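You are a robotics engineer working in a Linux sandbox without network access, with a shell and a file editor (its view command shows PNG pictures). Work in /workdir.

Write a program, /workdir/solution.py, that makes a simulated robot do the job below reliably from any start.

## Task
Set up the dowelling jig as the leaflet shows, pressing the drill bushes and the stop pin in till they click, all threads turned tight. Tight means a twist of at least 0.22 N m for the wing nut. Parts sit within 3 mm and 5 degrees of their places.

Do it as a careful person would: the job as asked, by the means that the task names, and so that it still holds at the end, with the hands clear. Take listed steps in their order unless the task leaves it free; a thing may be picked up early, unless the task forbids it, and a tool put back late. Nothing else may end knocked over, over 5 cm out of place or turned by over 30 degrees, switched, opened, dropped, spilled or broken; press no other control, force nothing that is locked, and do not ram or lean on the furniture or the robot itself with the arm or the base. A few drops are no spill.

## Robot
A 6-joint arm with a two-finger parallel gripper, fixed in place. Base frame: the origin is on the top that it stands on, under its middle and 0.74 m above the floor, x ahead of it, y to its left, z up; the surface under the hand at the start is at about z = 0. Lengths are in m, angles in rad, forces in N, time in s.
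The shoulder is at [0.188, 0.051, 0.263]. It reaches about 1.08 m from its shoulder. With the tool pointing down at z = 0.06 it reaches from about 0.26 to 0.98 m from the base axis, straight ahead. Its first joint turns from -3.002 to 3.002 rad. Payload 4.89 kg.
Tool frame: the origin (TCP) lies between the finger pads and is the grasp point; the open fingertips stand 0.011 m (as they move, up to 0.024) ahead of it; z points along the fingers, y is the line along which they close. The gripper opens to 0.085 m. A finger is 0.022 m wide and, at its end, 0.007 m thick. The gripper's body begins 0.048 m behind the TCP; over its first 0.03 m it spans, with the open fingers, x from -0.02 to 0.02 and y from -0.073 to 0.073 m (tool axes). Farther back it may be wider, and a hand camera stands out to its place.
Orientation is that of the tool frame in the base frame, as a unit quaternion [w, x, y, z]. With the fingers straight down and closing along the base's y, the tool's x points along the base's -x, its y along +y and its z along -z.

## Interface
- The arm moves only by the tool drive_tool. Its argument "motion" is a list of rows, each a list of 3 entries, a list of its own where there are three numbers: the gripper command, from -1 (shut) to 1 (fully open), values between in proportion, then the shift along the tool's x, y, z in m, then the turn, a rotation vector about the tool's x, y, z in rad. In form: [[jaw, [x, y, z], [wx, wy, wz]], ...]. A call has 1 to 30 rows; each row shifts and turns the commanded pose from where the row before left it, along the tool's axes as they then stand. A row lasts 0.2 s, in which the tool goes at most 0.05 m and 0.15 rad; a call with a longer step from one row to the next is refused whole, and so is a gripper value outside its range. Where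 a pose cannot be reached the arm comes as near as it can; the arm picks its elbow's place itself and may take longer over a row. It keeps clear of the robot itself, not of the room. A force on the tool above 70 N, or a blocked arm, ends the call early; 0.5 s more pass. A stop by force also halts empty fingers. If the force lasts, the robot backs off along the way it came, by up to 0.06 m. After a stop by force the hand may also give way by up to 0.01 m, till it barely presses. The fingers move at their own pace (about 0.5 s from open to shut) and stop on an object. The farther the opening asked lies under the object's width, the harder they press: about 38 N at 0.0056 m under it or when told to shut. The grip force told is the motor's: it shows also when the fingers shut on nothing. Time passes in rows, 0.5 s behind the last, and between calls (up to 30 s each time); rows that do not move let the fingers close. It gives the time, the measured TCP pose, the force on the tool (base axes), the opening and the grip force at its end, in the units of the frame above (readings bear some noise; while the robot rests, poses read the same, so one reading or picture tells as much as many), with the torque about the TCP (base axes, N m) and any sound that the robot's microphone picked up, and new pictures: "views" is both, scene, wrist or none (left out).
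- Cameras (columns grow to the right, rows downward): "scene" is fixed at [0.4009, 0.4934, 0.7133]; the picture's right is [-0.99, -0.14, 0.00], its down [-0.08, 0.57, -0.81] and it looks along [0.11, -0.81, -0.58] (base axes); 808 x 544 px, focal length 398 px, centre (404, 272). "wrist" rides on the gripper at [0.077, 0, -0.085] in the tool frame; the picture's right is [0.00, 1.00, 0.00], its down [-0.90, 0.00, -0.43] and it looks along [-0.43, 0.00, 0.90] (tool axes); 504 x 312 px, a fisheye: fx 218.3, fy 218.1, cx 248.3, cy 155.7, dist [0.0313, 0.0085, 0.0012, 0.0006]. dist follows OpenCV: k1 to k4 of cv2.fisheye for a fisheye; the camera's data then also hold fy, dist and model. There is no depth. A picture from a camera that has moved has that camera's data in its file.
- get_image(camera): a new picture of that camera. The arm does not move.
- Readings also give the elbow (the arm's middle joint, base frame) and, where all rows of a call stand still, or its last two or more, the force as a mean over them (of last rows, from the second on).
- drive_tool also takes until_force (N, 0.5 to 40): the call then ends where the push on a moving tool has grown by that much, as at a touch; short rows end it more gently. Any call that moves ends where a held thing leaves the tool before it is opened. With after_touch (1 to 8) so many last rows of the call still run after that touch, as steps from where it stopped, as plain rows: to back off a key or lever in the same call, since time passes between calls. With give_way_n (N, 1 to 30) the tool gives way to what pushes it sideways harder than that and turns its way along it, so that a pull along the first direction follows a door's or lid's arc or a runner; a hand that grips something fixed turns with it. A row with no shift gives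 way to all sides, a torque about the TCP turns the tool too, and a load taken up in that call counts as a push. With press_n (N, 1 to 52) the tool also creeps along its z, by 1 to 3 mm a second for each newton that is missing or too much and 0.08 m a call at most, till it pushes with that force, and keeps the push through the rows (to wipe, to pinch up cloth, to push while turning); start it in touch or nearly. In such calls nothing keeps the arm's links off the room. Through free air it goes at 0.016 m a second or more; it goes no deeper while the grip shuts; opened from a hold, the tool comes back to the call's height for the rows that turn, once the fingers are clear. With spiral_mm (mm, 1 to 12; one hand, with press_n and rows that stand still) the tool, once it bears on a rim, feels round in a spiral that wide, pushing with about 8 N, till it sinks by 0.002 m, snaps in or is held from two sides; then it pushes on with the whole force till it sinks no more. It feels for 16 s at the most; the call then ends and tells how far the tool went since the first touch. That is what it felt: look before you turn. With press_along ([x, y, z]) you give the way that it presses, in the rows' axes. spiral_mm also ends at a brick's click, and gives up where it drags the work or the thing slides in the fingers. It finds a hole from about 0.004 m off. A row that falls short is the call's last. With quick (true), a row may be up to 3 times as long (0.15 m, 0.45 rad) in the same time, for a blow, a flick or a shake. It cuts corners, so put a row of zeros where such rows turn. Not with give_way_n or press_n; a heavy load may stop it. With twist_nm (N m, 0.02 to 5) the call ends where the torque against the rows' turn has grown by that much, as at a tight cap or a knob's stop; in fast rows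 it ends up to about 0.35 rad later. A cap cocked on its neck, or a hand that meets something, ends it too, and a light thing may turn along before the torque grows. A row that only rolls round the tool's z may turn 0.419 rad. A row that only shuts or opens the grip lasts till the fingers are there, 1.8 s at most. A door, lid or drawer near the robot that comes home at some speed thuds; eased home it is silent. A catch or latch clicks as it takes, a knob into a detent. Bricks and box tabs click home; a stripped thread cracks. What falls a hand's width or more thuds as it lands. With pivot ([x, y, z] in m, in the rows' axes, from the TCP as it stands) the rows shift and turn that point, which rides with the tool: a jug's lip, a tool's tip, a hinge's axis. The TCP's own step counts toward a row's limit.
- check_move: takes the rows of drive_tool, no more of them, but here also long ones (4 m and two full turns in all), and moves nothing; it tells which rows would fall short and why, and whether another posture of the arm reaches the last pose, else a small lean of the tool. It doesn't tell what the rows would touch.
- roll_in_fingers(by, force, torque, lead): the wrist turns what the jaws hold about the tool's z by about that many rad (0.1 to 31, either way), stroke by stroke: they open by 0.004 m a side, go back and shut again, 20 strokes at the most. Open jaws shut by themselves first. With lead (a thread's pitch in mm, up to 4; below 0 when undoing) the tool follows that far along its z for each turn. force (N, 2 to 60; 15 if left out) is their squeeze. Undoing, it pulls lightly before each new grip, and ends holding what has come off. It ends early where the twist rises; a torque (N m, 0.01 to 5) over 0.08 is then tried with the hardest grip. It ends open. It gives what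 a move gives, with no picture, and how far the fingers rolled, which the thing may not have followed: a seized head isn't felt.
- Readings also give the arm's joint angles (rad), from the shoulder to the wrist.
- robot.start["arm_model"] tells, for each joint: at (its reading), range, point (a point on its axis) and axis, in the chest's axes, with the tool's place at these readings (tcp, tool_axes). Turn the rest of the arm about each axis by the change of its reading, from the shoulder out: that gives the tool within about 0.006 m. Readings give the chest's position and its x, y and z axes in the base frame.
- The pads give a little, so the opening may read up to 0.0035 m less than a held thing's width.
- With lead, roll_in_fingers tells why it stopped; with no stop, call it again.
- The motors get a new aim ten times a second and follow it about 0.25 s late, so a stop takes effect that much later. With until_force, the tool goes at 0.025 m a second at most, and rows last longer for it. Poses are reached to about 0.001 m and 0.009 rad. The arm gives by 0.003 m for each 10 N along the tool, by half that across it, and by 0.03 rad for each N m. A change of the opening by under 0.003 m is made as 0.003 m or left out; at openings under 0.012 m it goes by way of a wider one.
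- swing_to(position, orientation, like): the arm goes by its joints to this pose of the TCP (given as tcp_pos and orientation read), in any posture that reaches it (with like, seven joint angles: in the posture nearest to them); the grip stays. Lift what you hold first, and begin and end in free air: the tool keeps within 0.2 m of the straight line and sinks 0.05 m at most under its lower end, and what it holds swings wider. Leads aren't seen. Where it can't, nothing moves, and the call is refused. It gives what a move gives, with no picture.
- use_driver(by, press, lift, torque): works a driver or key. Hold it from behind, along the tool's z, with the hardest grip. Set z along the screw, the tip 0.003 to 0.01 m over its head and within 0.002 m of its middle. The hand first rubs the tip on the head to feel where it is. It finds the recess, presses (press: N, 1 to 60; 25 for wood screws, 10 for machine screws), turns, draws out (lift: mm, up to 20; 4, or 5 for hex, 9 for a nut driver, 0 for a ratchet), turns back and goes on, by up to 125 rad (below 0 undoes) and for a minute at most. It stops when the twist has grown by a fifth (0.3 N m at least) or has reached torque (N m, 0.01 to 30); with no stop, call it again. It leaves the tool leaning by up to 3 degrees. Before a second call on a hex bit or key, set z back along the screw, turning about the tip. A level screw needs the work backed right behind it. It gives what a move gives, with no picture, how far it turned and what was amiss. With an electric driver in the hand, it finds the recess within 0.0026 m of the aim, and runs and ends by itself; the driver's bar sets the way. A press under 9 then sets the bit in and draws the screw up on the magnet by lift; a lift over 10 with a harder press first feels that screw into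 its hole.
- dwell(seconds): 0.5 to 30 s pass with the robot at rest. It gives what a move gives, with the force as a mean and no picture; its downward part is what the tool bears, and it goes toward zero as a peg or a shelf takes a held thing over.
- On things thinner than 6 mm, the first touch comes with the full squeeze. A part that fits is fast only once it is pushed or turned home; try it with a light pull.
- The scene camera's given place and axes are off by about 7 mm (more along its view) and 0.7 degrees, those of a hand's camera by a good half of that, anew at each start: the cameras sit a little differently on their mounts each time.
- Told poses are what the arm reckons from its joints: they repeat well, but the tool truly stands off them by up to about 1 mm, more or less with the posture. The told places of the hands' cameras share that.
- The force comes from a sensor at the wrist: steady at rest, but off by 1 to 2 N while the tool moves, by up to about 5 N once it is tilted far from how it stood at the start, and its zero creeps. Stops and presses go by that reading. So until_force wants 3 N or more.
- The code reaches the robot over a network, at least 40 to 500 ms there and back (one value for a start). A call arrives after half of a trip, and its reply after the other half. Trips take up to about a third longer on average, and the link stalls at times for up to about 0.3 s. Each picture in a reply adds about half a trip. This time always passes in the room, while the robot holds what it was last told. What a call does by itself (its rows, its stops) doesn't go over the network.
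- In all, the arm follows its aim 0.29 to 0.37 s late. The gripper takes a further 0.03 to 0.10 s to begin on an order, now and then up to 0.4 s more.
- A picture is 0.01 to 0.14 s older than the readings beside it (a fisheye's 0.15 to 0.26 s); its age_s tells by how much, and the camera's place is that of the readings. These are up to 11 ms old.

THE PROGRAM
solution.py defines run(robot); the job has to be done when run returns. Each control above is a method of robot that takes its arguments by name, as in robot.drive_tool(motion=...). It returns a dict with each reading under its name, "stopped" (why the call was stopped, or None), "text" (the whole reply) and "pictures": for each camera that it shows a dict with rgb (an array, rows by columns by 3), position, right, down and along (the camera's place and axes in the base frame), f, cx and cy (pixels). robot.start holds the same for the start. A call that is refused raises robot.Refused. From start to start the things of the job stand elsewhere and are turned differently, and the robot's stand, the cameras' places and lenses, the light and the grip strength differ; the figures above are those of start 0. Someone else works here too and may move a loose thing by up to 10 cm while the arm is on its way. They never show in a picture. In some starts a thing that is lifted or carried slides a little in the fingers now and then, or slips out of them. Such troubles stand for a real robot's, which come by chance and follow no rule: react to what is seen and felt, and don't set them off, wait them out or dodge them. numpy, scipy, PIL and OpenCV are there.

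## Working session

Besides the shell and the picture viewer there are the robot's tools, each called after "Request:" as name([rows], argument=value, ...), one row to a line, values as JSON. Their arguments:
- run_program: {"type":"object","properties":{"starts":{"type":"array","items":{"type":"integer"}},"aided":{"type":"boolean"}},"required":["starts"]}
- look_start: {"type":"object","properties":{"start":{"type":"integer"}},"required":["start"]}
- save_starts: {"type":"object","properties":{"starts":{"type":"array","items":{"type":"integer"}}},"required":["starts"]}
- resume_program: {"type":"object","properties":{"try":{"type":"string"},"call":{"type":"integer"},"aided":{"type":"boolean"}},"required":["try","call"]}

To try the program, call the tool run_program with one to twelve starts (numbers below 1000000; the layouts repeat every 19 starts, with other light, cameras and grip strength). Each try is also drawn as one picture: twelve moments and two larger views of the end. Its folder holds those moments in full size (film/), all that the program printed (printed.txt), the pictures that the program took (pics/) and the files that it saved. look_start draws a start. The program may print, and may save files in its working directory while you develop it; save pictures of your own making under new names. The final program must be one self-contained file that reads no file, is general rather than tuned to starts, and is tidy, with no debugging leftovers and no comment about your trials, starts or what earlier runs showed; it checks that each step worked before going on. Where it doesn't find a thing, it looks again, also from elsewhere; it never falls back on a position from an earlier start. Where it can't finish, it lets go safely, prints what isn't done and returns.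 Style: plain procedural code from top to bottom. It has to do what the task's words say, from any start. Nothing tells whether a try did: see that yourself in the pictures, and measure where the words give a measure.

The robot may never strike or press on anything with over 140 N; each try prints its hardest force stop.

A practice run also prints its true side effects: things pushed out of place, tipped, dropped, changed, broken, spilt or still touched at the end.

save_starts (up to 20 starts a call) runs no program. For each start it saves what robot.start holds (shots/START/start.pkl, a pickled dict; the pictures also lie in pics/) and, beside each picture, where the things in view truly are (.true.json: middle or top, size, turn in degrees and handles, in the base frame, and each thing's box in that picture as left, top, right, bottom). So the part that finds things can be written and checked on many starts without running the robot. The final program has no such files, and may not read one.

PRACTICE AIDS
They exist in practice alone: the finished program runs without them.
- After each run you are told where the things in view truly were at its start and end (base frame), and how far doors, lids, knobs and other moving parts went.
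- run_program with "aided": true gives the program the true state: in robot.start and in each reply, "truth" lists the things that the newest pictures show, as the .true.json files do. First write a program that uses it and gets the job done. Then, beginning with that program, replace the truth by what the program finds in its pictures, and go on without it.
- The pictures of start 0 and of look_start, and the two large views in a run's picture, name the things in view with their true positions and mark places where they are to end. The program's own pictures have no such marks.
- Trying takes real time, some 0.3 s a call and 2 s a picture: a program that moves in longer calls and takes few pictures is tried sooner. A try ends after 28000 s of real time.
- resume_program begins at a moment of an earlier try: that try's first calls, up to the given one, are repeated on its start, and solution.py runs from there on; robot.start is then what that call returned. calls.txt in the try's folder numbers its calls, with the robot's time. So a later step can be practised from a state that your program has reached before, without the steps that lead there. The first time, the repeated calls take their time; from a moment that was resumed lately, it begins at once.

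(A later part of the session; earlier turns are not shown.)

```bash
cd /workdir && cat src/a_model.py src/b_arm.py src/b_parts.py
```

```text
"""Set up the dowelling jig: risers, guide bar, wing nuts, drill bushes, stop pin.

Poses are 4 x 4 matrices in the robot's base frame; lengths are in metres.
A part's own frame has its origin at the middle of its foot and z along its axis.
The jig's frame lies on the bench amid the plate's four screws, with y toward the fence.
"""
from types import SimpleNamespace

import cv2
import numpy as np
from scipy.optimize import least_squares
from scipy.spatial.transform import Rotation

X, Y, Z = np.eye(3)
DOWN = np.diag([-1.0, 1.0, -1.0])
BENCH, WOOD, WALNUT, PAPER = (90, 65, 45), (165, 125, 85), (105, 70, 50), (200, 190, 180)
STEEL, BLACK, BORE = (175, 165, 150), (50, 45, 40), (8, 5, 3)
RED, YELLOW, BLUE = (165, 55, 42), (195, 155, 42), (70, 95, 140)


# ---------------------------------------------------------------- frames and solids

def frame(origin=(0, 0, 0), axes=np.eye(3)):
    """A pose, or a stack of poses, from origins and axes."""
    origin, axes = np.asarray(origin, float), np.asarray(axes, float)
    pose = np.zeros(np.broadcast_shapes(origin.shape[:-1], axes.shape[:-2]) + (4, 4))
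    pose[..., :3, :3], pose[..., :3, 3], pose[..., 3, 3] = axes, origin, 1
    return pose


def turn(vector):
    """Rotation matrices from rotation vectors."""
    vector = np.asarray(vector, float)
    return Rotation.from_rotvec(vector.reshape(-1, 3)).as_matrix().reshape(vector.shape + (3,))


def about(axis, angle):
    return turn(np.asarray(angle, float)[..., None] * axis)


def inverse(pose):
    return np.linalg.inv(pose)


def apply(pose, points):
    return np.asarray(points, float) @ np.swapaxes(pose[..., :3, :3], -1, -2) + pose[..., None, :3, 3]


def spot(pose, point):
    return pose[..., :3, :3] @ np.asarray(point, float) + pose[..., :3, 3]


def shifted(pose, shift):
    return frame(shift) @ pose


def first(entry):
    return entry[0]


def unit(vector):
    return vector / (np.linalg.norm(vector, axis=-1, keepdims=True) + 1e-12)


def angle_between(a, b):
    return Rotation.from_matrix(a[:3, :3].T @ b[:3, :3]).magnitude()


def yaw_of(pose):
    return np.arctan2(pose[..., 1, 0], pose[..., 0, 0])


def prism(outline, low, high, pose=np.eye(4), colour=BLACK):
    """A convex solid: an anticlockwise outline drawn out along z. Its faces are (normal, offset)."""
    outline = np.asarray(outline, float)
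    side = unit(np.roll(outline, -1, 0) - outline)
    normals = np.vstack([np.c_[side[:, 1], -side[:, 0], np.zeros(len(side))], -Z, Z])
    offsets = np.r_[(normals[:-2, :2] * outline).sum(1), -low, high]
    corners = np.vstack([np.c_[outline, np.full(len(outline), z)] for z in (low, high)])
    return moved(SimpleNamespace(corners=corners, normals=normals, offsets=offsets, colour=colour), pose)


def moved(solid, pose):
    normals = solid.normals @ pose[:3, :3].T
    return SimpleNamespace(corners=apply(pose, solid.corners), normals=normals,
                           offsets=solid.offsets + normals @ pose[:3, 3], colour=solid.colour)


def shrunk(solid, by):
    return SimpleNamespace(**{**vars(solid), "offsets": solid.offsets - by})


def box(x0, x1, y0, y1, low, high, colour=BLACK):
    return prism([(x0, y0), (x1, y0), (x1, y1), (x0, y1)], low, high, colour=colour)


def cylinder(diameter, low, high, at=(0, 0), colour=BLACK, sides=24):
    angles = np.arange(sides) * 2 * np.pi / sides
    return prism(np.c_[np.cos(angles), np.sin(angles)] * diameter / 2 + at, low, high, colour=colour)


def gap_to(solid, points):
    """Distance of points from a solid: exact before its faces, on the short side at its edges."""
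    return (points @ solid.normals.T - solid.offsets).max(-1)


def first_hit(eye, points, solids):
    """Where rays from the eye through points first meet a solid: its number (or -1), the share of the way, the normal."""
    rays = points - eye
    number, share, normal = np.full(len(rays), -1), np.full(len(rays), np.inf), np.tile(Z, (len(rays), 1))
    for index, solid in enumerate(solids):
        rate = rays @ solid.normals.T
        cross = (solid.offsets - solid.normals @ eye) / np.where(np.abs(rate) < 1e-12, 1e-12, rate)
        entering = np.where(rate < 0, cross, 0)
        enter = entering.max(1)
        hit = (enter > 0) & (enter < share) & (enter < np.where(rate >= 0, cross, np.inf).min(1))
        number[hit], share[hit], normal[hit] = index, enter[hit], solid.normals[entering[hit].argmax(1)]
    return number, share, normal


def hidden(eye, points, solids):
    return first_hit(eye, np.reshape(points, (-1, 3)), solids)[1] < 0.995


# ---------------------------------------------------------------- the things of the job

PLATE_TOP, FENCE_TOP, BLOCK_TOP, STUD_TOP = 0.018, 0.038, 0.024, 0.078
RISER_TOP, BAR_TOP = 0.042, 0.064
STUD_X, STUD_Y, BUSH_X = 0.110, 0.024, 0.048
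PIN_HOLE = (-0.060, -0.033)
PLATE_MARKS = [(x, y, 0.003) for x in (-0.145, 0.145) for y in (-0.048, 0.048)] + [PIN_HOLE + (0.011,)]
PLATE = box(-0.16, 0.16, -0.063, 0.087, 0, PLATE_TOP, WOOD)
PLATE_FACE = box(-0.16, 0.16, -0.0625, 0.0625, 0, PLATE_TOP)
FENCE = box(-0.16, 0.16, 0.0625, 0.081, 0, FENCE_TOP, WOOD)
STUDS = [cylinder(0.008, PLATE_TOP, STUD_TOP, (x, STUD_Y), STEEL, 8) for x in (-STUD_X, STUD_X)]
BLOCK = box(-0.055, 0.055, -0.055, 0.055, 0, BLOCK_TOP, WOOD)
SIDEWAYS = frame(axes=np.array([Y, Z, X]).T)
LEAFLET_WIDTH, LEAFLET_LEAN, LEAFLET_TOP, LEAFLET_DEPTH = 0.42, 0.134, 0.265, 0.193
LEAFLET = prism([(0, 0), (LEAFLET_DEPTH, 0), (LEAFLET_LEAN, LEAFLET_TOP)],
                -LEAFLET_WIDTH / 2, LEAFLET_WIDTH / 2, SIDEWAYS, PAPER)


# ---------------------------------------------------------------- the arm's model

SHOULDER = np.array([0.06, 0.0, 0.263])
UPPER_ARM, FOREARM, WRIST_LINK, TOOL_LENGTH, SIDE_OFFSET = 0.425, 0.392, 0.100, 0.242, 0.134
UPPER_BALLS = 8
TOOL_AT_ZERO = np.array([-X, Z, Y]).T
FULL_OPENING, PAD_HALF, PAD_LENGTH = 0.085, 0.011, 0.0375
PLINTH = box(-0.13, 0.155, -0.22, 0.135, 0, 0.103)
ROBOT_BODY = [cylinder(0.19, 0, 0.35, SHOULDER[:2], sides=12), cylinder(0.1, 0, 1.2, (-0.09, -0.18), sides=8)]


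def joints_for(tool):
    """Joint angles, elbow up, for tool poses; not-a-number out of reach."""
    with np.errstate(invalid="ignore"):
        wrist = tool[..., :3, 3] - TOOL_LENGTH * tool[..., :3, 2] - SHOULDER
        radius = np.hypot(wrist[..., 0], wrist[..., 1])
        pan = np.arctan2(wrist[..., 1], wrist[..., 0]) - np.arcsin(np.minimum(SIDE_OFFSET / radius, 1))
        rest = about(Z, -pan) @ tool[..., :3, :3] @ TOOL_AT_ZERO.T
        pitch = np.arctan2(-rest[..., 0, 1], -rest[..., 2, 1])
        out = np.sqrt(radius ** 2 - SIDE_OFFSET ** 2) - WRIST_LINK * np.cos(pitch)
        up = wrist[..., 2] + WRIST_LINK * np.sin(pitch)
        elbow = np.arccos((out ** 2 + up ** 2 - UPPER_ARM ** 2 - FOREARM ** 2) / (2 * UPPER_ARM * FOREARM))
        lift = np.arctan2(out, up) - np.arctan2(FOREARM * np.sin(elbow), UPPER_ARM + FOREARM * np.cos(elbow))
        return np.stack([pan, lift, elbow, lift + elbow - pitch, np.arccos(np.clip(rest[..., 1, 1], -1, 1)),
                         np.arctan2(-rest[..., 1, 0], rest[..., 1, 2])], -1)


def tool_axes(joints):
    pan, lift, elbow, bend, swing, roll = np.moveaxis(joints, -1, 0)
    return about(Z, pan) @ about(Y, lift + elbow - bend) @ about(X, -swing) @ about(Y, roll) @ TOOL_AT_ZERO


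def joint_room(job, joints):
    """How far the joints stay from their ends, from a stretched elbow and from a folded wrist."""
    room = np.minimum(joints - job.limits[:, 0], job.limits[:, 1] - joints).min(-1)
    room = np.minimum(room, np.minimum(joints[..., 2] - 0.2, np.sin(joints[..., 4]) - 0.35))
    return np.nan_to_num(room - 0.06, nan=-1.0)


def tip_reach(opening):
    """How far the fingertips stand ahead of the TCP."""
    return np.interp(opening, [0, 0.025, 0.04, 0.06, 0.085], [0.0238, 0.0237, 0.0223, 0.0188, 0.0107])


def hand_solids(opening):
    """What the fingers hide from the wrist camera, in the tool frame."""
    tip, inner = tip_reach(opening), opening / 2
    solids = [cylinder(0.076, -0.14, -0.066, sides=12)]
    for pose in (np.eye(4), frame(axes=about(Z, np.pi))):
        link = [(inner + 0.001, tip - 0.036), (0.004, -0.08), (0.04, -0.11), (0.072, -0.085), (0.072, -0.05),
                (inner + 0.034, tip - 0.043), (inner + 0.01, tip - 0.026)]
        solids += [moved(box(-PAD_HALF, PAD_HALF, inner, inner + 0.0075, tip - PAD_LENGTH, tip), pose),
                   prism(cv2.convexHull(np.float32(link))[:, 0], -0.016, 0.016, pose @ SIDEWAYS)]
    return solids


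def hand_balls(opening):
    """Balls (x, y, z, radius) that fill the hand and its camera, in the tool frame."""
    tip, inner = tip_reach(opening), opening / 2
    finger = [(x, inner + y, tip, 0) for x in (-PAD_HALF, 0, PAD_HALF) for y in (0, 0.007)]
    finger += [(x, inner + 0.0037, tip - back, 0.0038) for x in (-0.0075, 0, 0.0075)
               for back in (0.004, 0.011, 0.018, 0.025)]
    finger += [(x, inner + y, tip - back, radius) for x in (-0.007, 0.007)
               for y, back, radius in ((0.008, 0.034, 0.007), (0.016, 0.042, 0.009), (0.023, 0.052, 0.010))]
    finger += [(0, inner + 0.01, tip - 0.06, 0.019), (0, 0.052, -0.068, 0.02)]
    body = [(0, 0, -0.075, 0.027), (0, 0, -0.1, 0.042), (0, 0, -0.135, 0.044), (0, 0, -0.17, 0.046),
            (0.081, 0, -0.094, 0.027), (0.055, 0, -0.11, 0.016),
            (-0.034, 0, -0.095, 0.027), (-0.034, 0, -0.125, 0.027)]
    return np.array(finger + [(x, -y, z, r) for x, y, z, r in finger] + body)


def arm_balls(tool, joints):
    """Centres and radii of balls along the arm: the wrist's, the forearm's and last the upper arm's."""
    pan, lift, elbow = joints[..., 0], joints[..., 1], joints[..., 2]
    ahead = np.stack([np.cos(pan), np.sin(pan), 0 * pan], -1)
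    side = np.cross(Z, ahead)
    upper = UPPER_ARM * (ahead * np.sin(lift)[..., None] + Z * np.cos(lift)[..., None])
    fore = FOREARM * (ahead * np.sin(lift + elbow)[..., None] + Z * np.cos(lift + elbow)[..., None])
    inner = SHOULDER + upper + fore
    last = tool[..., :3, 3] - TOOL_LENGTH * tool[..., :3, 2]
    middle = inner + SIDE_OFFSET * side
    balls = [(last + 0.04 * tool[..., :3, 2], 0.046), (last - 0.02 * tool[..., :3, 2], 0.05), (last, 0.055),
             (middle - 0.25 * (last - middle), 0.05), (middle, 0.055), ((inner + middle) / 2, 0.048), (inner, 0.058)]
    balls += [(SHOULDER + upper + k * fore, 0.055) for k in (0, 0.2, 0.4, 0.6, 0.8)]
    balls += [(SHOULDER + 0.138 * side + k * upper, 0.055) for k in np.linspace(0, 1, UPPER_BALLS)]
    return np.stack([centre for centre, _ in balls], -2), np.array([radius for _, radius in balls])


def clearance(job, tools, opening, solids, load=np.zeros((0, 3))):
    """Room left round the robot and its load (points) at each tool pose; below zero where it touches or cannot go.

    The fingertips may come close to the bench; the hand and the arm, known less exactly, count with a margin.
    """
    joints = joints_for(tools)
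    room = joint_room(job, joints)
    able = room > 0
    if not able.any():
        return room
    balls = np.vstack([np.c_[load, np.zeros(len(load))], hand_balls(opening)])
    arm, arm_radii = arm_balls(tools[able], joints[able])
    centres = np.concatenate([apply(tools[able], balls[:, :3]), arm], 1)
    radii = np.r_[balls[:, 3], arm_radii]
    radii = radii + np.where(radii > 0.025, 0.006, 0)
    gaps = np.where((centres[..., 2] - radii)[:, len(load):].min(1) < 0.0012, -1.0, 0.05)
    for solid in solids:
        near = ((centres + radii[:, None] > solid.corners.min(0) - 0.02)
                & (centres - radii[:, None] < solid.corners.max(0) + 0.02)).all(-1)
        near[:, -UPPER_BALLS:] &= solid.corners[:, 2].max() > 0.3
        rows, columns = np.nonzero(near)
        np.minimum.at(gaps, rows, gap_to(solid, centres[near]) - radii[columns])
    for solid in ROBOT_BODY:
        gaps = np.minimum(gaps, (gap_to(solid, centres[:, :-UPPER_BALLS]) - radii[:-UPPER_BALLS]).min(1))
    outer = np.r_[np.nonzero(balls[:, 3] > 0.019)[0], len(balls) + np.arange(5)]
    apart = np.linalg.norm(centres[:, outer, None] - arm[:, None, -UPPER_BALLS:], axis=-1) - radii[outer, None]
    room[able] = np.minimum(gaps, apart.min((1, 2)) - 0.075)
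    return room


# ---------------------------------------------------------------- the loose parts' models

UPRIGHT, LYING, UPSIDE_DOWN = about(X, [0, np.pi / 2, np.pi])
ANY_YAW = frame(axes=about(Z, np.arange(24) * np.pi / 12))
BUSHES = [("red", RED, -BUSH_X, 0.012), ("yellow", YELLOW, 0, 0.014), ("blue", BLUE, BUSH_X, 0.016)]
WING = [(0.0075, 0.0015), (0.0115, 0.0015), (0.021, 0.0115), (0.021, 0.021), (0.015, 0.022), (0.0075, 0.0115)]


def edges_of(solids, spacing):
    """Points along the edges of solids, as columns: point, direction, the two faces' normals, the solid's number."""
    rows = []
    for number, solid in enumerate(solids):
        sides = len(solid.corners) // 2
        for i in range(sides):
            after = (i + 1) % sides
            for a, b, faces in ((i, after, [i, sides]), (i + sides, after + sides, [i, sides + 1]),
                                (after, after + sides, [i, after])):
                run = solid.corners[b] - solid.corners[a]
                count = int(np.ceil(np.linalg.norm(run) / spacing)) if np.linalg.norm(run) > 0.0005 else 0
                rows += [np.r_[solid.corners[a] + run * (k + 0.5) / count, run / count,
                               solid.normals[faces].ravel(), number] for k in range(count)]
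    return np.array(rows)


def new_hold(closing, width, lines, cost=0.0, square=True, fine=1):
    """Tool poses, in a part's frame, whose pads cover some of each contact line, and what each pose costs.

    The fingers close along `closing` down to `width`. Only a square hold sets the part true enough to fit it.
    """
    lines = np.array(lines, float).reshape(-1, 2, 3)
    run = lines[0, 0] - lines[0, 1]
    axes, length = np.array([np.cross(closing, unit(run)), closing, unit(run)]).T, np.linalg.norm(run)
    lean, aside, depth = (value.ravel() for value in np.meshgrid(
        np.arange(0, 6.28, np.pi / 12 / fine), np.arange(-12, 13, 3 / fine) / 1000, np.arange(1, 22, 2 / fine) / 1000))
    tip = tip_reach(width)
    tools = frame(lines.mean((0, 1)), about(closing, lean) @ axes) @ frame(np.c_[aside, 0 * aside, depth - tip])
    points = apply(inverse(tools), np.linspace(lines[:, 0], lines[:, 1], 15).reshape(-1, 3))
    inside = np.minimum(PAD_HALF - np.abs(points[..., 0]), tip - points[..., 2]).reshape(len(tools), 15, -1)
    bite = length * np.clip(inside / 0.004, 0, 1).mean(1).min(1)
    costs = cost + 2.5 * np.maximum(1 - bite / min(length, 0.014), 0) ** 1.5 + 5 * np.abs(aside)
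    good = bite > 0.005 / fine
    return SimpleNamespace(tools=tools[good], costs=costs[good], leans=lean[good], width=width, square=square)


def new_kind(name, solids, paint, rests, signs, holds, alike=ANY_YAW, shank=0.0, proud=0.0, spacing=0.004,
             releases=None):
    """A kind of part: its solids and the discs painted on them, the ways (axes) it can rest on a flat top, the
    blobs (colour, radius, height) by which it catches the eye, its holds, the turns that leave it the same, and
    the ways (axes, cost) in which it may be let go on the bench."""
    hull = np.vstack([solid.corners for solid in solids])
    middle = (hull.min(0) + hull.max(0)) / 2

    def standing(axes):
        return frame(-Z * (hull @ axes[2]).min() - (axes @ middle) * (1, 1, 0), axes)

    return SimpleNamespace(name=name, solids=solids, looks=solids + paint, middle=middle, signs=signs, holds=holds,
                           rests=[standing(axes) for axes in rests], alike=alike, shank=shank, proud=proud,
                           releases=[(standing(axes), cost) for axes, cost in releases or [(rests[0], 0)]],
                           edges=edges_of(solids + paint, spacing), hull=edges_of(solids, 0.015)[:, :3],
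                           radius=np.linalg.norm(hull - middle, axis=1).max(), height=hull[:, 2].max())


def bore(diameter, height, at=(0, 0)):
    return [cylinder(diameter, z - 0.0002, z + 0.0002, at, BORE, 12) for z in (0, height)]


def odd_holds(solids):
    """Holds by the ends or over the corners, for getting a lying part out of a narrow place."""
    outline = np.vstack([solid.corners[np.abs(solid.corners[:, 1]) < 0.002] for solid in solids]) * (1, 0, 1)
    holds = []
    for closing in about(Y, -np.arange(1, 8) * np.pi / 8) @ X:
        reach, across = outline @ closing, np.cross(Y, closing)
        low, high = (outline[np.abs(reach - end) < 0.0003].mean(0) for end in (reach.min(), reach.max()))
        half = max(abs((high - low) @ across) / 2, 0.003)
        holds.append(new_hold(closing, np.ptp(reach), (low + high) / 2 + np.outer((-half, half), across),
                              0.6 + 100 * half, False))
    return holds


def tip_hold(skew):
    """A hold on a wing nut from tip to tip, with its wings that much askew between the pads."""
    closing, corner = about(Z, skew) @ X, np.array([0.021, 0.0015 * np.sign(skew), 0])
    lines = [[side * corner + Z * height for height in (0.0115, 0.021)] for side in (1, -1)]
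    return new_hold(closing, 2 * corner @ closing, lines, 3 * abs(skew), fine=2)


def plug_kind(name, colour, shank, head, hollow, proud, signs):
    """A part with a steel shank under a wider head, each (diameter, length), that stands proud until it clicks."""
    height = shank[1] + head[1]
    solids = [cylinder(shank[0], 0, shank[1], colour=STEEL), cylinder(head[0], shank[1], height, colour=colour)]
    tipped = about(X, np.arctan2(shank[1], (head[0] - shank[0]) / 2))
    holds = [new_hold(X, head[0], [Z * shank[1], Z * height])] + odd_holds(solids)
    return new_kind(name, solids, bore(hollow, height) if hollow else [], [LYING, UPRIGHT, UPSIDE_DOWN, tipped],
                    signs, holds, shank=shank[1], proud=proud)


RISER = new_kind("riser", [cylinder(0.028, 0, 0.024, colour=WALNUT)], bore(0.009, 0.024), [UPRIGHT, LYING],
                 [(BORE, 0.004, 0.024), (BORE, 0.012, 0.012)], [new_hold(X, 0.028, [0 * Z, 0.024 * Z])],
                 np.vstack([ANY_YAW, ANY_YAW @ frame(0.024 * Z, UPSIDE_DOWN)]))
BAR = new_kind("guide bar", [box(-0.13, 0.13, -0.018, 0.018, 0, 0.022, WOOD)],
               [cylinder(shank + 0.017, 0.0219, 0.0221, (x, 0), colour, 16) for _, colour, x, shank in BUSHES]
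               + sum([bore(shank + 0.0006, 0.022, (x, 0)) for _, _, x, shank in BUSHES], [])
               + bore(0.0094, 0.022, (-STUD_X, 0)) + bore(0.0094, 0.022, (STUD_X, 0)),
               [UPRIGHT, LYING, UPSIDE_DOWN, LYING.T], [(YELLOW, 0.015, 0.022)],
               [new_hold(side * Y, 0.036, [(x, 0, 0), (x, 0, 0.022)], 12 * abs(x))
                for x in (0, -0.025, 0.025, -0.05, 0.05) for side in (1, -1)], ANY_YAW[:1], spacing=0.012)
NUT_SOLIDS = [cylinder(0.018, 0, 0.011, colour=STEEL)]
NUT_SOLIDS += [prism(WING, -0.0015, 0.0015, frame(axes=about(Z, a) @ LYING), STEEL) for a in (0, np.pi)]
NUT_TIPPED, NUT_ROLL = about(X, 2.15), 0.37
NUT = new_kind("wing nut", NUT_SOLIDS, bore(0.008, 0.011),
               [LYING, UPRIGHT, NUT_TIPPED, LYING @ about(Z, NUT_ROLL), LYING @ about(Z, -NUT_ROLL), UPSIDE_DOWN],
               [(STEEL, 0.014, 0.009)], [tip_hold(skew) for skew in (0, NUT_ROLL, -NUT_ROLL)] + odd_holds(NUT_SOLIDS),
               ANY_YAW[::12], proud=0.007, releases=[(about(X, lean), 4 * lean ** 2) for lean in (0, 0.26, 0.4, 0.53, 0.66)]
               + [(LYING, 7), (NUT_TIPPED, 10)])
PIN = plug_kind("stop pin", BLACK, (0.01, 0.014), (0.018, 0.024), 0, 0.005,
                [(STEEL, 0.005, 0.009), (BLACK, 0.009, 0.012)])
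BUSH_KINDS = [plug_kind(name + " bush", colour, (shank, 0.02), (shank + 0.012, 0.012), shank - 0.006, 0.0015,
                        [(colour, 0.011, 0.02)]) for name, colour, _, shank in BUSHES]
```

```bash
cd /workdir && cat src/c_camera.py src/e_move.py src/d_jig.py
```

```text
# ---------------------------------------------------------------- pictures

def tone(rgb):
    """Colour as lightness, redness and yellowness, in which the light's strength and cast only add an offset."""
    return np.log(np.asarray(rgb, np.float32) + 8) @ np.float32([[0.17, 1.3, 0], [0.17, -1.3, 1], [0.17, 0, -1]])


def view_of(picture):
    """A picture with its camera's told pose and lens."""
    axes = Rotation.from_matrix(np.array([picture["right"], picture["down"], picture["along"]]).T).as_matrix()
    rgb = np.asarray(picture["rgb"], np.float32)
    told = frame(picture["position"], axes)
    return SimpleNamespace(log=np.log(rgb + 8), tone=blur(tone(rgb), 0.6), told=told, pose=told, dist=picture.get("dist"), hand=[],
                           focal=np.array([picture["f"], picture.get("fy", picture["f"])]),
                           centre=np.array([picture["cx"], picture["cy"]]),
                           lit=np.ones(rgb.shape[:2], np.float32))


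def project(view, points, pose=None):
    """Pixel (column, row) of points."""
    pose = view.pose if pose is None else pose
    local = (points - pose[:3, 3]) @ pose[:3, :3]
    if view.dist is None:
        return view.centre + view.focal * local[..., :2] / np.maximum(local[..., 2:], 1e-3)
    radius = np.hypot(local[..., 0], local[..., 1]) + 1e-9
    angle = np.arctan2(radius, local[..., 2])
    bent = angle * np.polyval(np.r_[view.dist[::-1], 1], angle * angle)
    return view.centre + view.focal * local[..., :2] * (bent / radius)[..., None]


def sample(image, pixels):
    """Values of an image at pixels; zero outside it."""
    flat = pixels.reshape(-1, pixels.shape[-2], 2).astype(np.float32)
    values = cv2.remap(image, flat, None, cv2.INTER_LINEAR, borderMode=cv2.BORDER_CONSTANT)
    return values.reshape(pixels.shape[:-1] + image.shape[2:])


def blur(image, sigma):
    return cv2.GaussianBlur(image, (0, 0), sigma)


def grid(pose, half_x, half_y, step):
    """Points on a pose's xy plane, as rows (y) by columns (x)."""
    xs, ys = np.meshgrid(np.arange(-half_x, half_x + step / 2, step), np.arange(-half_y, half_y + step / 2, step))
    return apply(pose, np.stack([xs, ys, 0 * xs], -1))


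# ---------------------------------------------------------------- moving

def note(job, reply):
    """Take over the readings of a reply. A part that has left the hand is taken to be where the hand lost it."""
    w, x, y, z = reply["orientation"]
    job.reply = reply
    job.tool = frame(reply["tcp_pos"], Rotation.from_quat([x, y, z, w]).as_matrix())
    if job.held and (reply["width"] < 0.005 or "left the tool" in (reply["stopped"] or "")):
        job.held.pose, job.held = job.tool @ job.held.in_hand, None
    job.heard += [line for line in reply["text"].splitlines() if line.startswith("heard")]
    return reply


def settle(job, pose):
    """Name the pose outright, so that the arm's aim and the program's agree again."""
    x, y, z, w = Rotation.from_matrix(pose[:3, :3]).as_quat().tolist()
    try:
        note(job, job.robot.swing_to(position=pose[:3, 3].tolist(), orientation=[w, x, y, z],
                                     like=job.reply["joint angles"]))
        job.aim = pose
    except job.robot.Refused:
        job.aim = job.tool


def rows_through(job, start, poses):
    jaw = float(np.clip(2 * job.opening / FULL_OPENING - 1, -1, 1))
    rows = []
    for before, after in zip([start] + list(poses), poses):
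        step = inverse(before) @ after
        rows.append([jaw, step[:3, 3].tolist(), Rotation.from_matrix(step[:3, :3]).as_rotvec().tolist()])
    return rows


def drive(job, poses, **limits):
    """Go through the poses, one a row. False if the arm stopped or fell short on the way."""
    for first in range(0, len(poses), 30):
        batch = poses[first:first + 30]
        reply = note(job, job.robot.drive_tool(motion=rows_through(job, job.aim, batch), **limits))
        if "out of reach" in reply["text"]:
            settle(job, job.tool)
            return False
        job.aim = job.tool if reply["stopped"] or "press_n" in limits else batch[-1]
        if reply["stopped"]:
            return False
    return True


def line(start, end, step=0.04, swing=0.13):
    """Poses on the straight way from start to end, the start left out."""
    spin = Rotation.from_matrix(start[:3, :3].T @ end[:3, :3]).as_rotvec()
    shift = end[:3, 3] - start[:3, 3]
    count = int(max(np.linalg.norm(shift) / step, np.linalg.norm(spin) / swing)) + 1
    share = np.arange(1, count + 1)[:, None] / count
    return frame(start[:3, 3] + share * shift, start[:3, :3] @ turn(share * spin))


def slide(job, pose, step=0.04, **limits):
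    return drive(job, line(job.aim, pose, step), **limits)


def rest(job, rows=2, **limits):
    return drive(job, [job.aim] * rows, **limits)


def set_fingers(job, opening):
    """Open or shut the fingers; gives the width that they reached."""
    job.opening = opening
    rest(job, 2)
    return job.reply["width"]


def arc(start, end):
    """Poses round the robot's base from start to end, with the wrist turning the way that its joints allow."""
    joints = joints_for(np.array([start, end]))
    if np.isnan(joints).any():
        return None
    ends = np.array([start[:3, 3], end[:3, 3]]) - SHOULDER * (1, 1, 0)
    polar = np.c_[np.hypot(ends[:, 0], ends[:, 1]), np.arctan2(ends[:, 1], ends[:, 0]), ends[:, 2]]
    change, travel = joints[1] - joints[0], polar[1] - polar[0]
    spin = abs(change[0]) + abs(change[1] + change[2] - change[3]) + abs(change[4]) + abs(change[5])
    count = int(max(np.linalg.norm(travel * (1, polar[:, 0].max(), 1)) / 0.04, spin / 0.14)) + 1
    share = np.arange(1, count + 1)[:, None] / count
    radius, bearing, height = (polar[0] + share * travel).T
    places = np.c_[radius * np.cos(bearing) + SHOULDER[0], radius * np.sin(bearing), height]
    return frame(places, tool_axes(joints[0] + share * change))


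def raised(pose, height):
    return shifted(pose, Z * max(height - pose[2, 3], 0))


def routes(job, goal):
    """Ways to the goal as lists of legs, the plainest first: low, higher, then by the open space before the jig."""
    start = job.aim
    middle = frame(spot(job.jig, (0, -0.08, 0)) if job.jig is not None else (0.55, -0.2, 0), DOWN)
    middle[:3, :3] = about(Z, np.arctan2(middle[1, 3], middle[0, 3])) @ DOWN
    for detour in (False, True):
        for height in (0, 0.09, 0.13, 0.17, 0.22, 0.28, 0.34):
            for share in (1, 0):
                stops = [raised(start, height * share), raised(goal, height * share)]
                if detour:
                    stops.insert(1, raised(middle, max(height, 0.15)))
                legs = [arc(a, b) for a, b in zip(stops, stops[1:])]
                if all(leg is not None for leg in legs) and (share or detour):
                    rise = [line(start, stops[0])] if stops[0][2, 3] > start[2, 3] + 0.001 else []
                    sink = [line(stops[-1], goal)] if stops[-1][2, 3] > goal[2, 3] + 0.001 else []
                    yield rise + legs + sink


def within_reach(job, poses):
    """Whether the robot itself says that it can go through the poses."""
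    coarse = poses[::-1][::len(poses) // 30 + 1][::-1]
    try:
        return "would fall short" not in job.robot.check_move(motion=rows_through(job, job.aim, coarse))["text"]
    except job.robot.Refused:
        return False


def travel(job, goal):
    """Go to the goal through free air. False if there is no clear way or the arm did not get there."""
    solids, opening = obstacles(job), job.reply["width"]
    load = apply(job.held.in_hand, job.held.kind.hull) if job.held else np.zeros((0, 3))
    ends = clearance(job, np.array([job.aim, goal]), opening, solids, load)
    needed = min(0.012, ends.min() - 0.002)
    refusals = 0
    for legs in routes(job, goal):
        poses = np.concatenate(legs)
        between = frame((poses[1:, :3, 3] + poses[:-1, :3, 3]) / 2, poses[1:, :3, :3])
        if clearance(job, np.concatenate([poses, between]), opening, solids, load).min() < needed:
            continue
        if within_reach(job, poses):
            arrived = all(drive(job, leg) for leg in legs)
            if arrived:
                settle(job, goal)
            return arrived
        refusals += 1
        if refusals == 4:
            break
    return False


def snap(job):
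    """A wrist picture, taken at rest, with what the fingers hide masked out."""
    rest(job, 1)
    view = view_of(job.robot.get_image(camera="wrist")["pictures"]["wrist"])
    view.tool = view.told @ inverse(job.camera_told)
    view.opening = job.reply["width"]
    job.views.append(corrected(job, view))
    return view


def corrected(job, view):
    view.pose = view.told @ job.camera_error
    view.hand = [moved(solid, view.tool) for solid in hand_solids(view.opening)]
    rows, columns = np.indices(view.lit.shape)
    lit = (np.hypot(columns - view.centre[0], rows - view.centre[1]) < 1.08 * view.focal[0]).astype(np.uint8)
    for solid in view.hand:
        cv2.fillConvexPoly(lit, cv2.convexHull(np.int32(project(view, solid.corners))), 0)
    view.lit = cv2.erode(lit, np.ones((9, 9), np.uint8)).astype(np.float32)
    return view


def look(job, target, distance, side=Z, heading=None, unlike=()):
    """Photograph a point from about that distance and side, and from other sides than the views in `unlike`."""
    camera = job.camera_told @ job.camera_error
    leans = np.array([0 * X] + [lean * np.array([np.cos(a), np.sin(a), 0]) for lean in (0.2, 0.4, 0.6, 0.8, 1.0)
                                for a in np.arange(12) * np.pi / 6])
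    headings = np.arange(12) * np.pi / 6
    upright = about(Z, headings) @ DOWN @ about(Y, 0.22)
    axes = (turn(leans)[:, None] @ upright).reshape(-1, 3, 3)
    sides = np.repeat(turn(leans) @ Z, len(headings), 0)
    solids = obstacles(job)
    for scale in (1.0, 1.25, 0.8, 1.6):
        eyes = target + sides * distance * scale
        tools = frame(eyes - axes @ camera[:3, 3], axes)
        cost = 2 * np.linalg.norm(sides - unit(np.asarray(side, float)), axis=1) + 0.7 * (1 + axes[:, 2, 2])
        if heading is None:
            cost += 0.12 * np.abs(joints_for(tools) - joints_for(job.aim)).sum(1)
        else:
            cost += 1 - np.cos(np.tile(headings, len(leans)) - heading)
        for view in unlike:
            cost += 6 * np.maximum(0.5 - np.linalg.norm(sides - unit(view.pose[:3, 3] - target), axis=1), 0)
        cost[clearance(job, tools, job.reply["width"], solids) < 0.012] = np.nan
        tries = 0
        for index in np.argsort(cost)[:np.isfinite(cost).sum()]:
            if hidden(eyes[index], target, job.fixed).any():
                continue
            if travel(job, tools[index]):
                return snap(job)
            if job.reply["stopped"]:
                return None
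            tries += 1
            if tries == 4:
                break
    return None


# ---------------------------------------------------------------- finding the fixed things

PALE_WOOD = (0.39, -0.21, -0.06)
CALIBRATION_VIEWS = [(0, (0, -0.1, 1), 0.24), (np.pi / 2, (0, -0.6, 1), 0.2), (np.pi / 2, (0.3, -0.1, 1), 0.2),
                     (np.pi, (0, -0.1, 1), 0.24), (-np.pi / 2, (0, -0.4, 1), 0.2), (-np.pi / 2, (-0.4, -0.2, 1), 0.2)]


def likeness(tones, due, spread):
    return np.exp(-np.sum(((tones - due) / spread) ** 2, -1))


def rough_plate(views):
    """The plate's pose, but for a half turn: the patch of its pale wood that has bare bench all round it."""
    step = 0.008
    points = grid(frame((0, 0, PLATE_TOP)), 1.1, 1.1, step)
    layers = 0
    for view in views:
        tones, bench = sample(view.tone, project(view, points)), tone(BENCH)
        for sigma in (40, 10):
            bare = likeness(tones, bench, (0.2, 0.12, 0.1))
            bench = blur(tones * (bare[..., None] + 1e-6), sigma) / blur(bare + 1e-6, sigma)[..., None]
        layers = layers + np.dstack([likeness(blur(tones, 0.7), bench + PALE_WOOD, (0.17, 0.12, 0.09)), bare])
    found = []
    for yaw in np.radians(np.arange(0, 180, 4)):
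        gap = gap_to(PLATE_FACE, grid(frame(Z * PLATE_TOP / 2, about(Z, -yaw)), 32 * step, 32 * step, step))
        inside, rim, around = (cv2.filter2D(layers, -1, zone / zone.sum())
                               for zone in (gap < 0, (gap > 0) & (gap < 0.03), (gap > 0) & (gap < 0.08)))
        match = (inside - rim)[..., 0] * around[..., 1] * (np.linalg.norm(points, axis=-1) < 0.9)
        found.append((match.max(), frame(points.reshape(-1, 3)[match.argmax()] * (1, 1, 0), about(Z, yaw))))
    return max(found, key=first)[1]


def bright_patch(view, centre, span, step, solid, yaws):
    """Best match and pose, within `span` of a centre, of a solid's top face, which is lighter than the bench."""
    top = solid.corners[:, 2].max()
    reach = step * np.ceil((np.linalg.norm(solid.corners[:, :2], axis=1).max() + 0.035) / step)
    points = grid(frame((centre[0], centre[1], top)), span + reach, span + reach, step)
    allowed = np.abs(points[..., :2] - centre[:2]).max(-1) < span
    pixels = project(view, points)
    seen = sample(view.lit, pixels) > 0.99
    light = sample(view.log[..., 1], pixels)
    light[~seen] = np.median(light[seen]) if seen.any() else 0
    found = []
    for yaw in yaws:
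        gap = gap_to(solid, grid(frame(Z * top / 2, about(Z, -yaw)), reach, reach, step))
        inside, rim = (gap < -step / 3).astype(np.float32), ((gap > step / 3) & (gap < 0.03)).astype(np.float32)
        means = [cv2.filter2D(light, -1, mask / mask.sum()) for mask in (inside, rim)]
        spreads = [cv2.filter2D(light ** 2, -1, mask / mask.sum()) - mean ** 2
                   for mask, mean in zip((inside, rim), means)]
        match = (means[0] - means[1]) / np.sqrt(np.maximum(2 * spreads[0] + spreads[1], 0) + 0.04)
        row, column = np.unravel_index(np.where(allowed, match, -np.inf).argmax(), match.shape)
        found.append((match[row, column], frame(points[row, column] * (1, 1, 0), about(Z, yaw))))
    return max(found, key=first)


def dark_mark(view, pose, x, y, radius):
    """Pixel and contrast of a round dark mark near (x, y) on the plate, or None."""
    half = radius + 0.009
    points = grid(pose @ frame((x, y, PLATE_TOP)), half, half, 0.0004)
    pixels = project(view, points)
    if sample(view.lit, pixels).min() < 0.99:
        return None
    light = np.exp(sample(view.log[..., :2].mean(2), pixels))
    dark = 1 - light / np.percentile(light, 75)
    middle = len(points) // 2
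    off = np.linalg.norm(points - points[middle, middle], axis=-1)
    centre = points.reshape(-1, 3)[np.where(off < 0.007, blur(dark, radius / 0.0008), -1).argmax()]
    for _ in range(4):
        off = np.linalg.norm(points - centre, axis=-1)
        around = np.median(dark[(off > radius + 0.002) & (off < radius + 0.004)])
        contrast = np.median(dark[off < 0.85 * radius]) - around
        if contrast < 0.15:
            return None
        weight = np.clip((dark - around) / contrast - 0.2, 0, 0.6) * (off < radius + 0.002)
        centre = (points * weight[..., None]).sum((0, 1)) / weight.sum()
    return project(view, centre), contrast


def plate_in(view, guess, span):
    """The plate's pose as one wrist picture shows it, and the pixels of its marks by number."""
    yaws = yaw_of(guess) + np.radians(np.arange(-span, span + 1, 1.0))
    _, pose = bright_patch(view, guess[:2, 3], 0.08, 0.002, PLATE_FACE, yaws)
    readings = []
    for candidate in (pose, pose @ frame(axes=about(Z, np.pi))):
        marks = {number: dark_mark(view, candidate, *mark) for number, mark in enumerate(PLATE_MARKS)}
        marks = {number: mark for number, mark in marks.items() if mark}
        readings.append((marks[4][1] if 4 in marks else 0, candidate, {n: mark[0] for n, mark in marks.items()}))
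    return max(readings, key=first)


def calibrate(job, sightings):
    """Fit the camera's seat on the hand and the jig's pose to the plate's marks. Gives the misfit in pixels."""
    marks = np.array([(x, y, PLATE_TOP) for x, y, _ in PLATE_MARKS])
    start = job.jig

    def poses(values):
        return frame(values[:3], turn(values[3:6])), start @ frame(values[6:9], about(Z, values[9]))

    def misfit(values):
        error, jig = poses(values)
        misses = [project(view, spot(jig, marks[number]), view.told @ error) - pixel
                  for view, found in sightings for number, pixel in found.items()]
        return np.r_[np.ravel(misses), values[:3] / 0.02, values[3:6] / 0.03, values[8] / 0.0005]

    result = least_squares(misfit, np.zeros(10), loss="soft_l1", f_scale=0.4, x_scale=0.01)
    job.camera_error, job.jig = poses(result.x)
    job.jig[2, 3] = 0
    return np.median(np.abs(result.fun[:-7]))


def find_block(job, views):
    """The pose of the holed block beside the plate on which most views agree."""
    yaws = yaw_of(job.jig) + np.radians(np.arange(-16, 17, 2))
    found = [bright_patch(view, spot(job.jig, (0.27, -0.03, 0)), 0.045, 0.002, BLOCK, yaws) for view in views]
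    return max(found, key=lambda entry: entry[0] + sum(
        score for score, pose in found if np.linalg.norm(pose[:3, 3] - entry[1][:3, 3]) < 0.01))[1]


def find_leaflet(job, views):
    """The leaflet's pose: the place behind the jig where its face is whiter than what borders it."""
    along = np.linspace(0.03, 0.97, 12)
    border = np.array([(u, v) for u in along for v in (0, 1)] + [(u, v) for u in (0, 1) for v in along])

    def on_face(margin):
        u, v = ((border - 0.5) * (1 + margin * np.array([2 / LEAFLET_WIDTH, 2 / 0.297])) + 0.5).T
        return np.c_[(u - 0.5) * LEAFLET_WIDTH, v * LEAFLET_LEAN, v * LEAFLET_TOP]

    best = np.array([0, 0.2, 0])
    for spans, step, margin in (((0.36, 0.16, 0.5), 0.02, 0.02), ((0.03, 0.03, 0.08), 0.005, 0.006)):
        axes = [np.arange(-span, span + 1e-6, size) for span, size in zip(spans, (step, step, 2.5 * step))]
        tries = best + np.stack(np.meshgrid(*axes), -1).reshape(-1, 3)
        poses = job.jig @ frame(tries * (1, 1, 0), about(Z, tries[:, 2]))
        score = np.zeros(len(poses))
        for view in views:
            white = np.clip((blur(view.log[..., 2], 1) - view.log[..., 2][view.lit > 0].min()) / 4, 0, 1)
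            white = np.dstack([white, view.lit])
            inner, outer = (sample(white, project(view, apply(poses, on_face(m)))) for m in (-margin, margin))
            score += (np.clip(inner[..., 0] - outer[..., 0], -0.25, 0.25) * inner[..., 1] * outer[..., 1]).sum(1)
        best = tries[score.argmax()]
    return poses[score.argmax()]


def find_jig(job):
    """Find the jig, calibrate the wrist camera on it and map what stands round it."""
    for _ in range(3):
        scene = view_of(job.robot.get_image(camera="scene")["pictures"]["scene"])
        guess = rough_plate([scene, snap(job)])
        job.fixed = [box(-2, 2, -2, 2, 0, LEAFLET_TOP)]
        view = look(job, spot(guess, Z * 0.27), 0.14)
        contrast, pose, marks = plate_in(view, guess, 6) if view else (0, None, {})
        if contrast and len(marks) >= 3:
            break
    else:
        return False
    job.jig = pose
    room = [box(-1.5, 1.5, 0.41, 1, 0, 1.5), box(-1.5, 1.5, 0.28, 1, 0.42, 0.72)]
    job.fixed = [moved(solid, pose) for solid in room + [box(-0.6, 0.6, 0.1, 1, 0, LEAFLET_TOP),
                                                         box(-1, 1, -1, 1, 0, STUD_TOP)]] + [PLINTH]
    views, sightings = [view], [(view, marks)]
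    for heading, side, distance in CALIBRATION_VIEWS:
        view = look(job, spot(pose, (0, -0.01, STUD_TOP + 0.001)), distance,
                    pose[:3, :3] @ side, yaw_of(pose) + heading)
        if view:
            views.append(view)
            contrast, seen, marks = plate_in(view, pose, 3)
            if contrast and angle_between(seen, pose) < 0.2:
                sightings.append((view, marks))
    if len(sightings) < 4 or calibrate(job, sightings) > 1.0:
        return False
    job.views = [corrected(job, view) for view in views]
    job.fixed = [moved(solid, job.jig) for solid in [PLATE, FENCE] + STUDS + room]
    job.fixed += [moved(BLOCK, find_block(job, views)), moved(LEAFLET, find_leaflet(job, views)), PLINTH]
    return True
```

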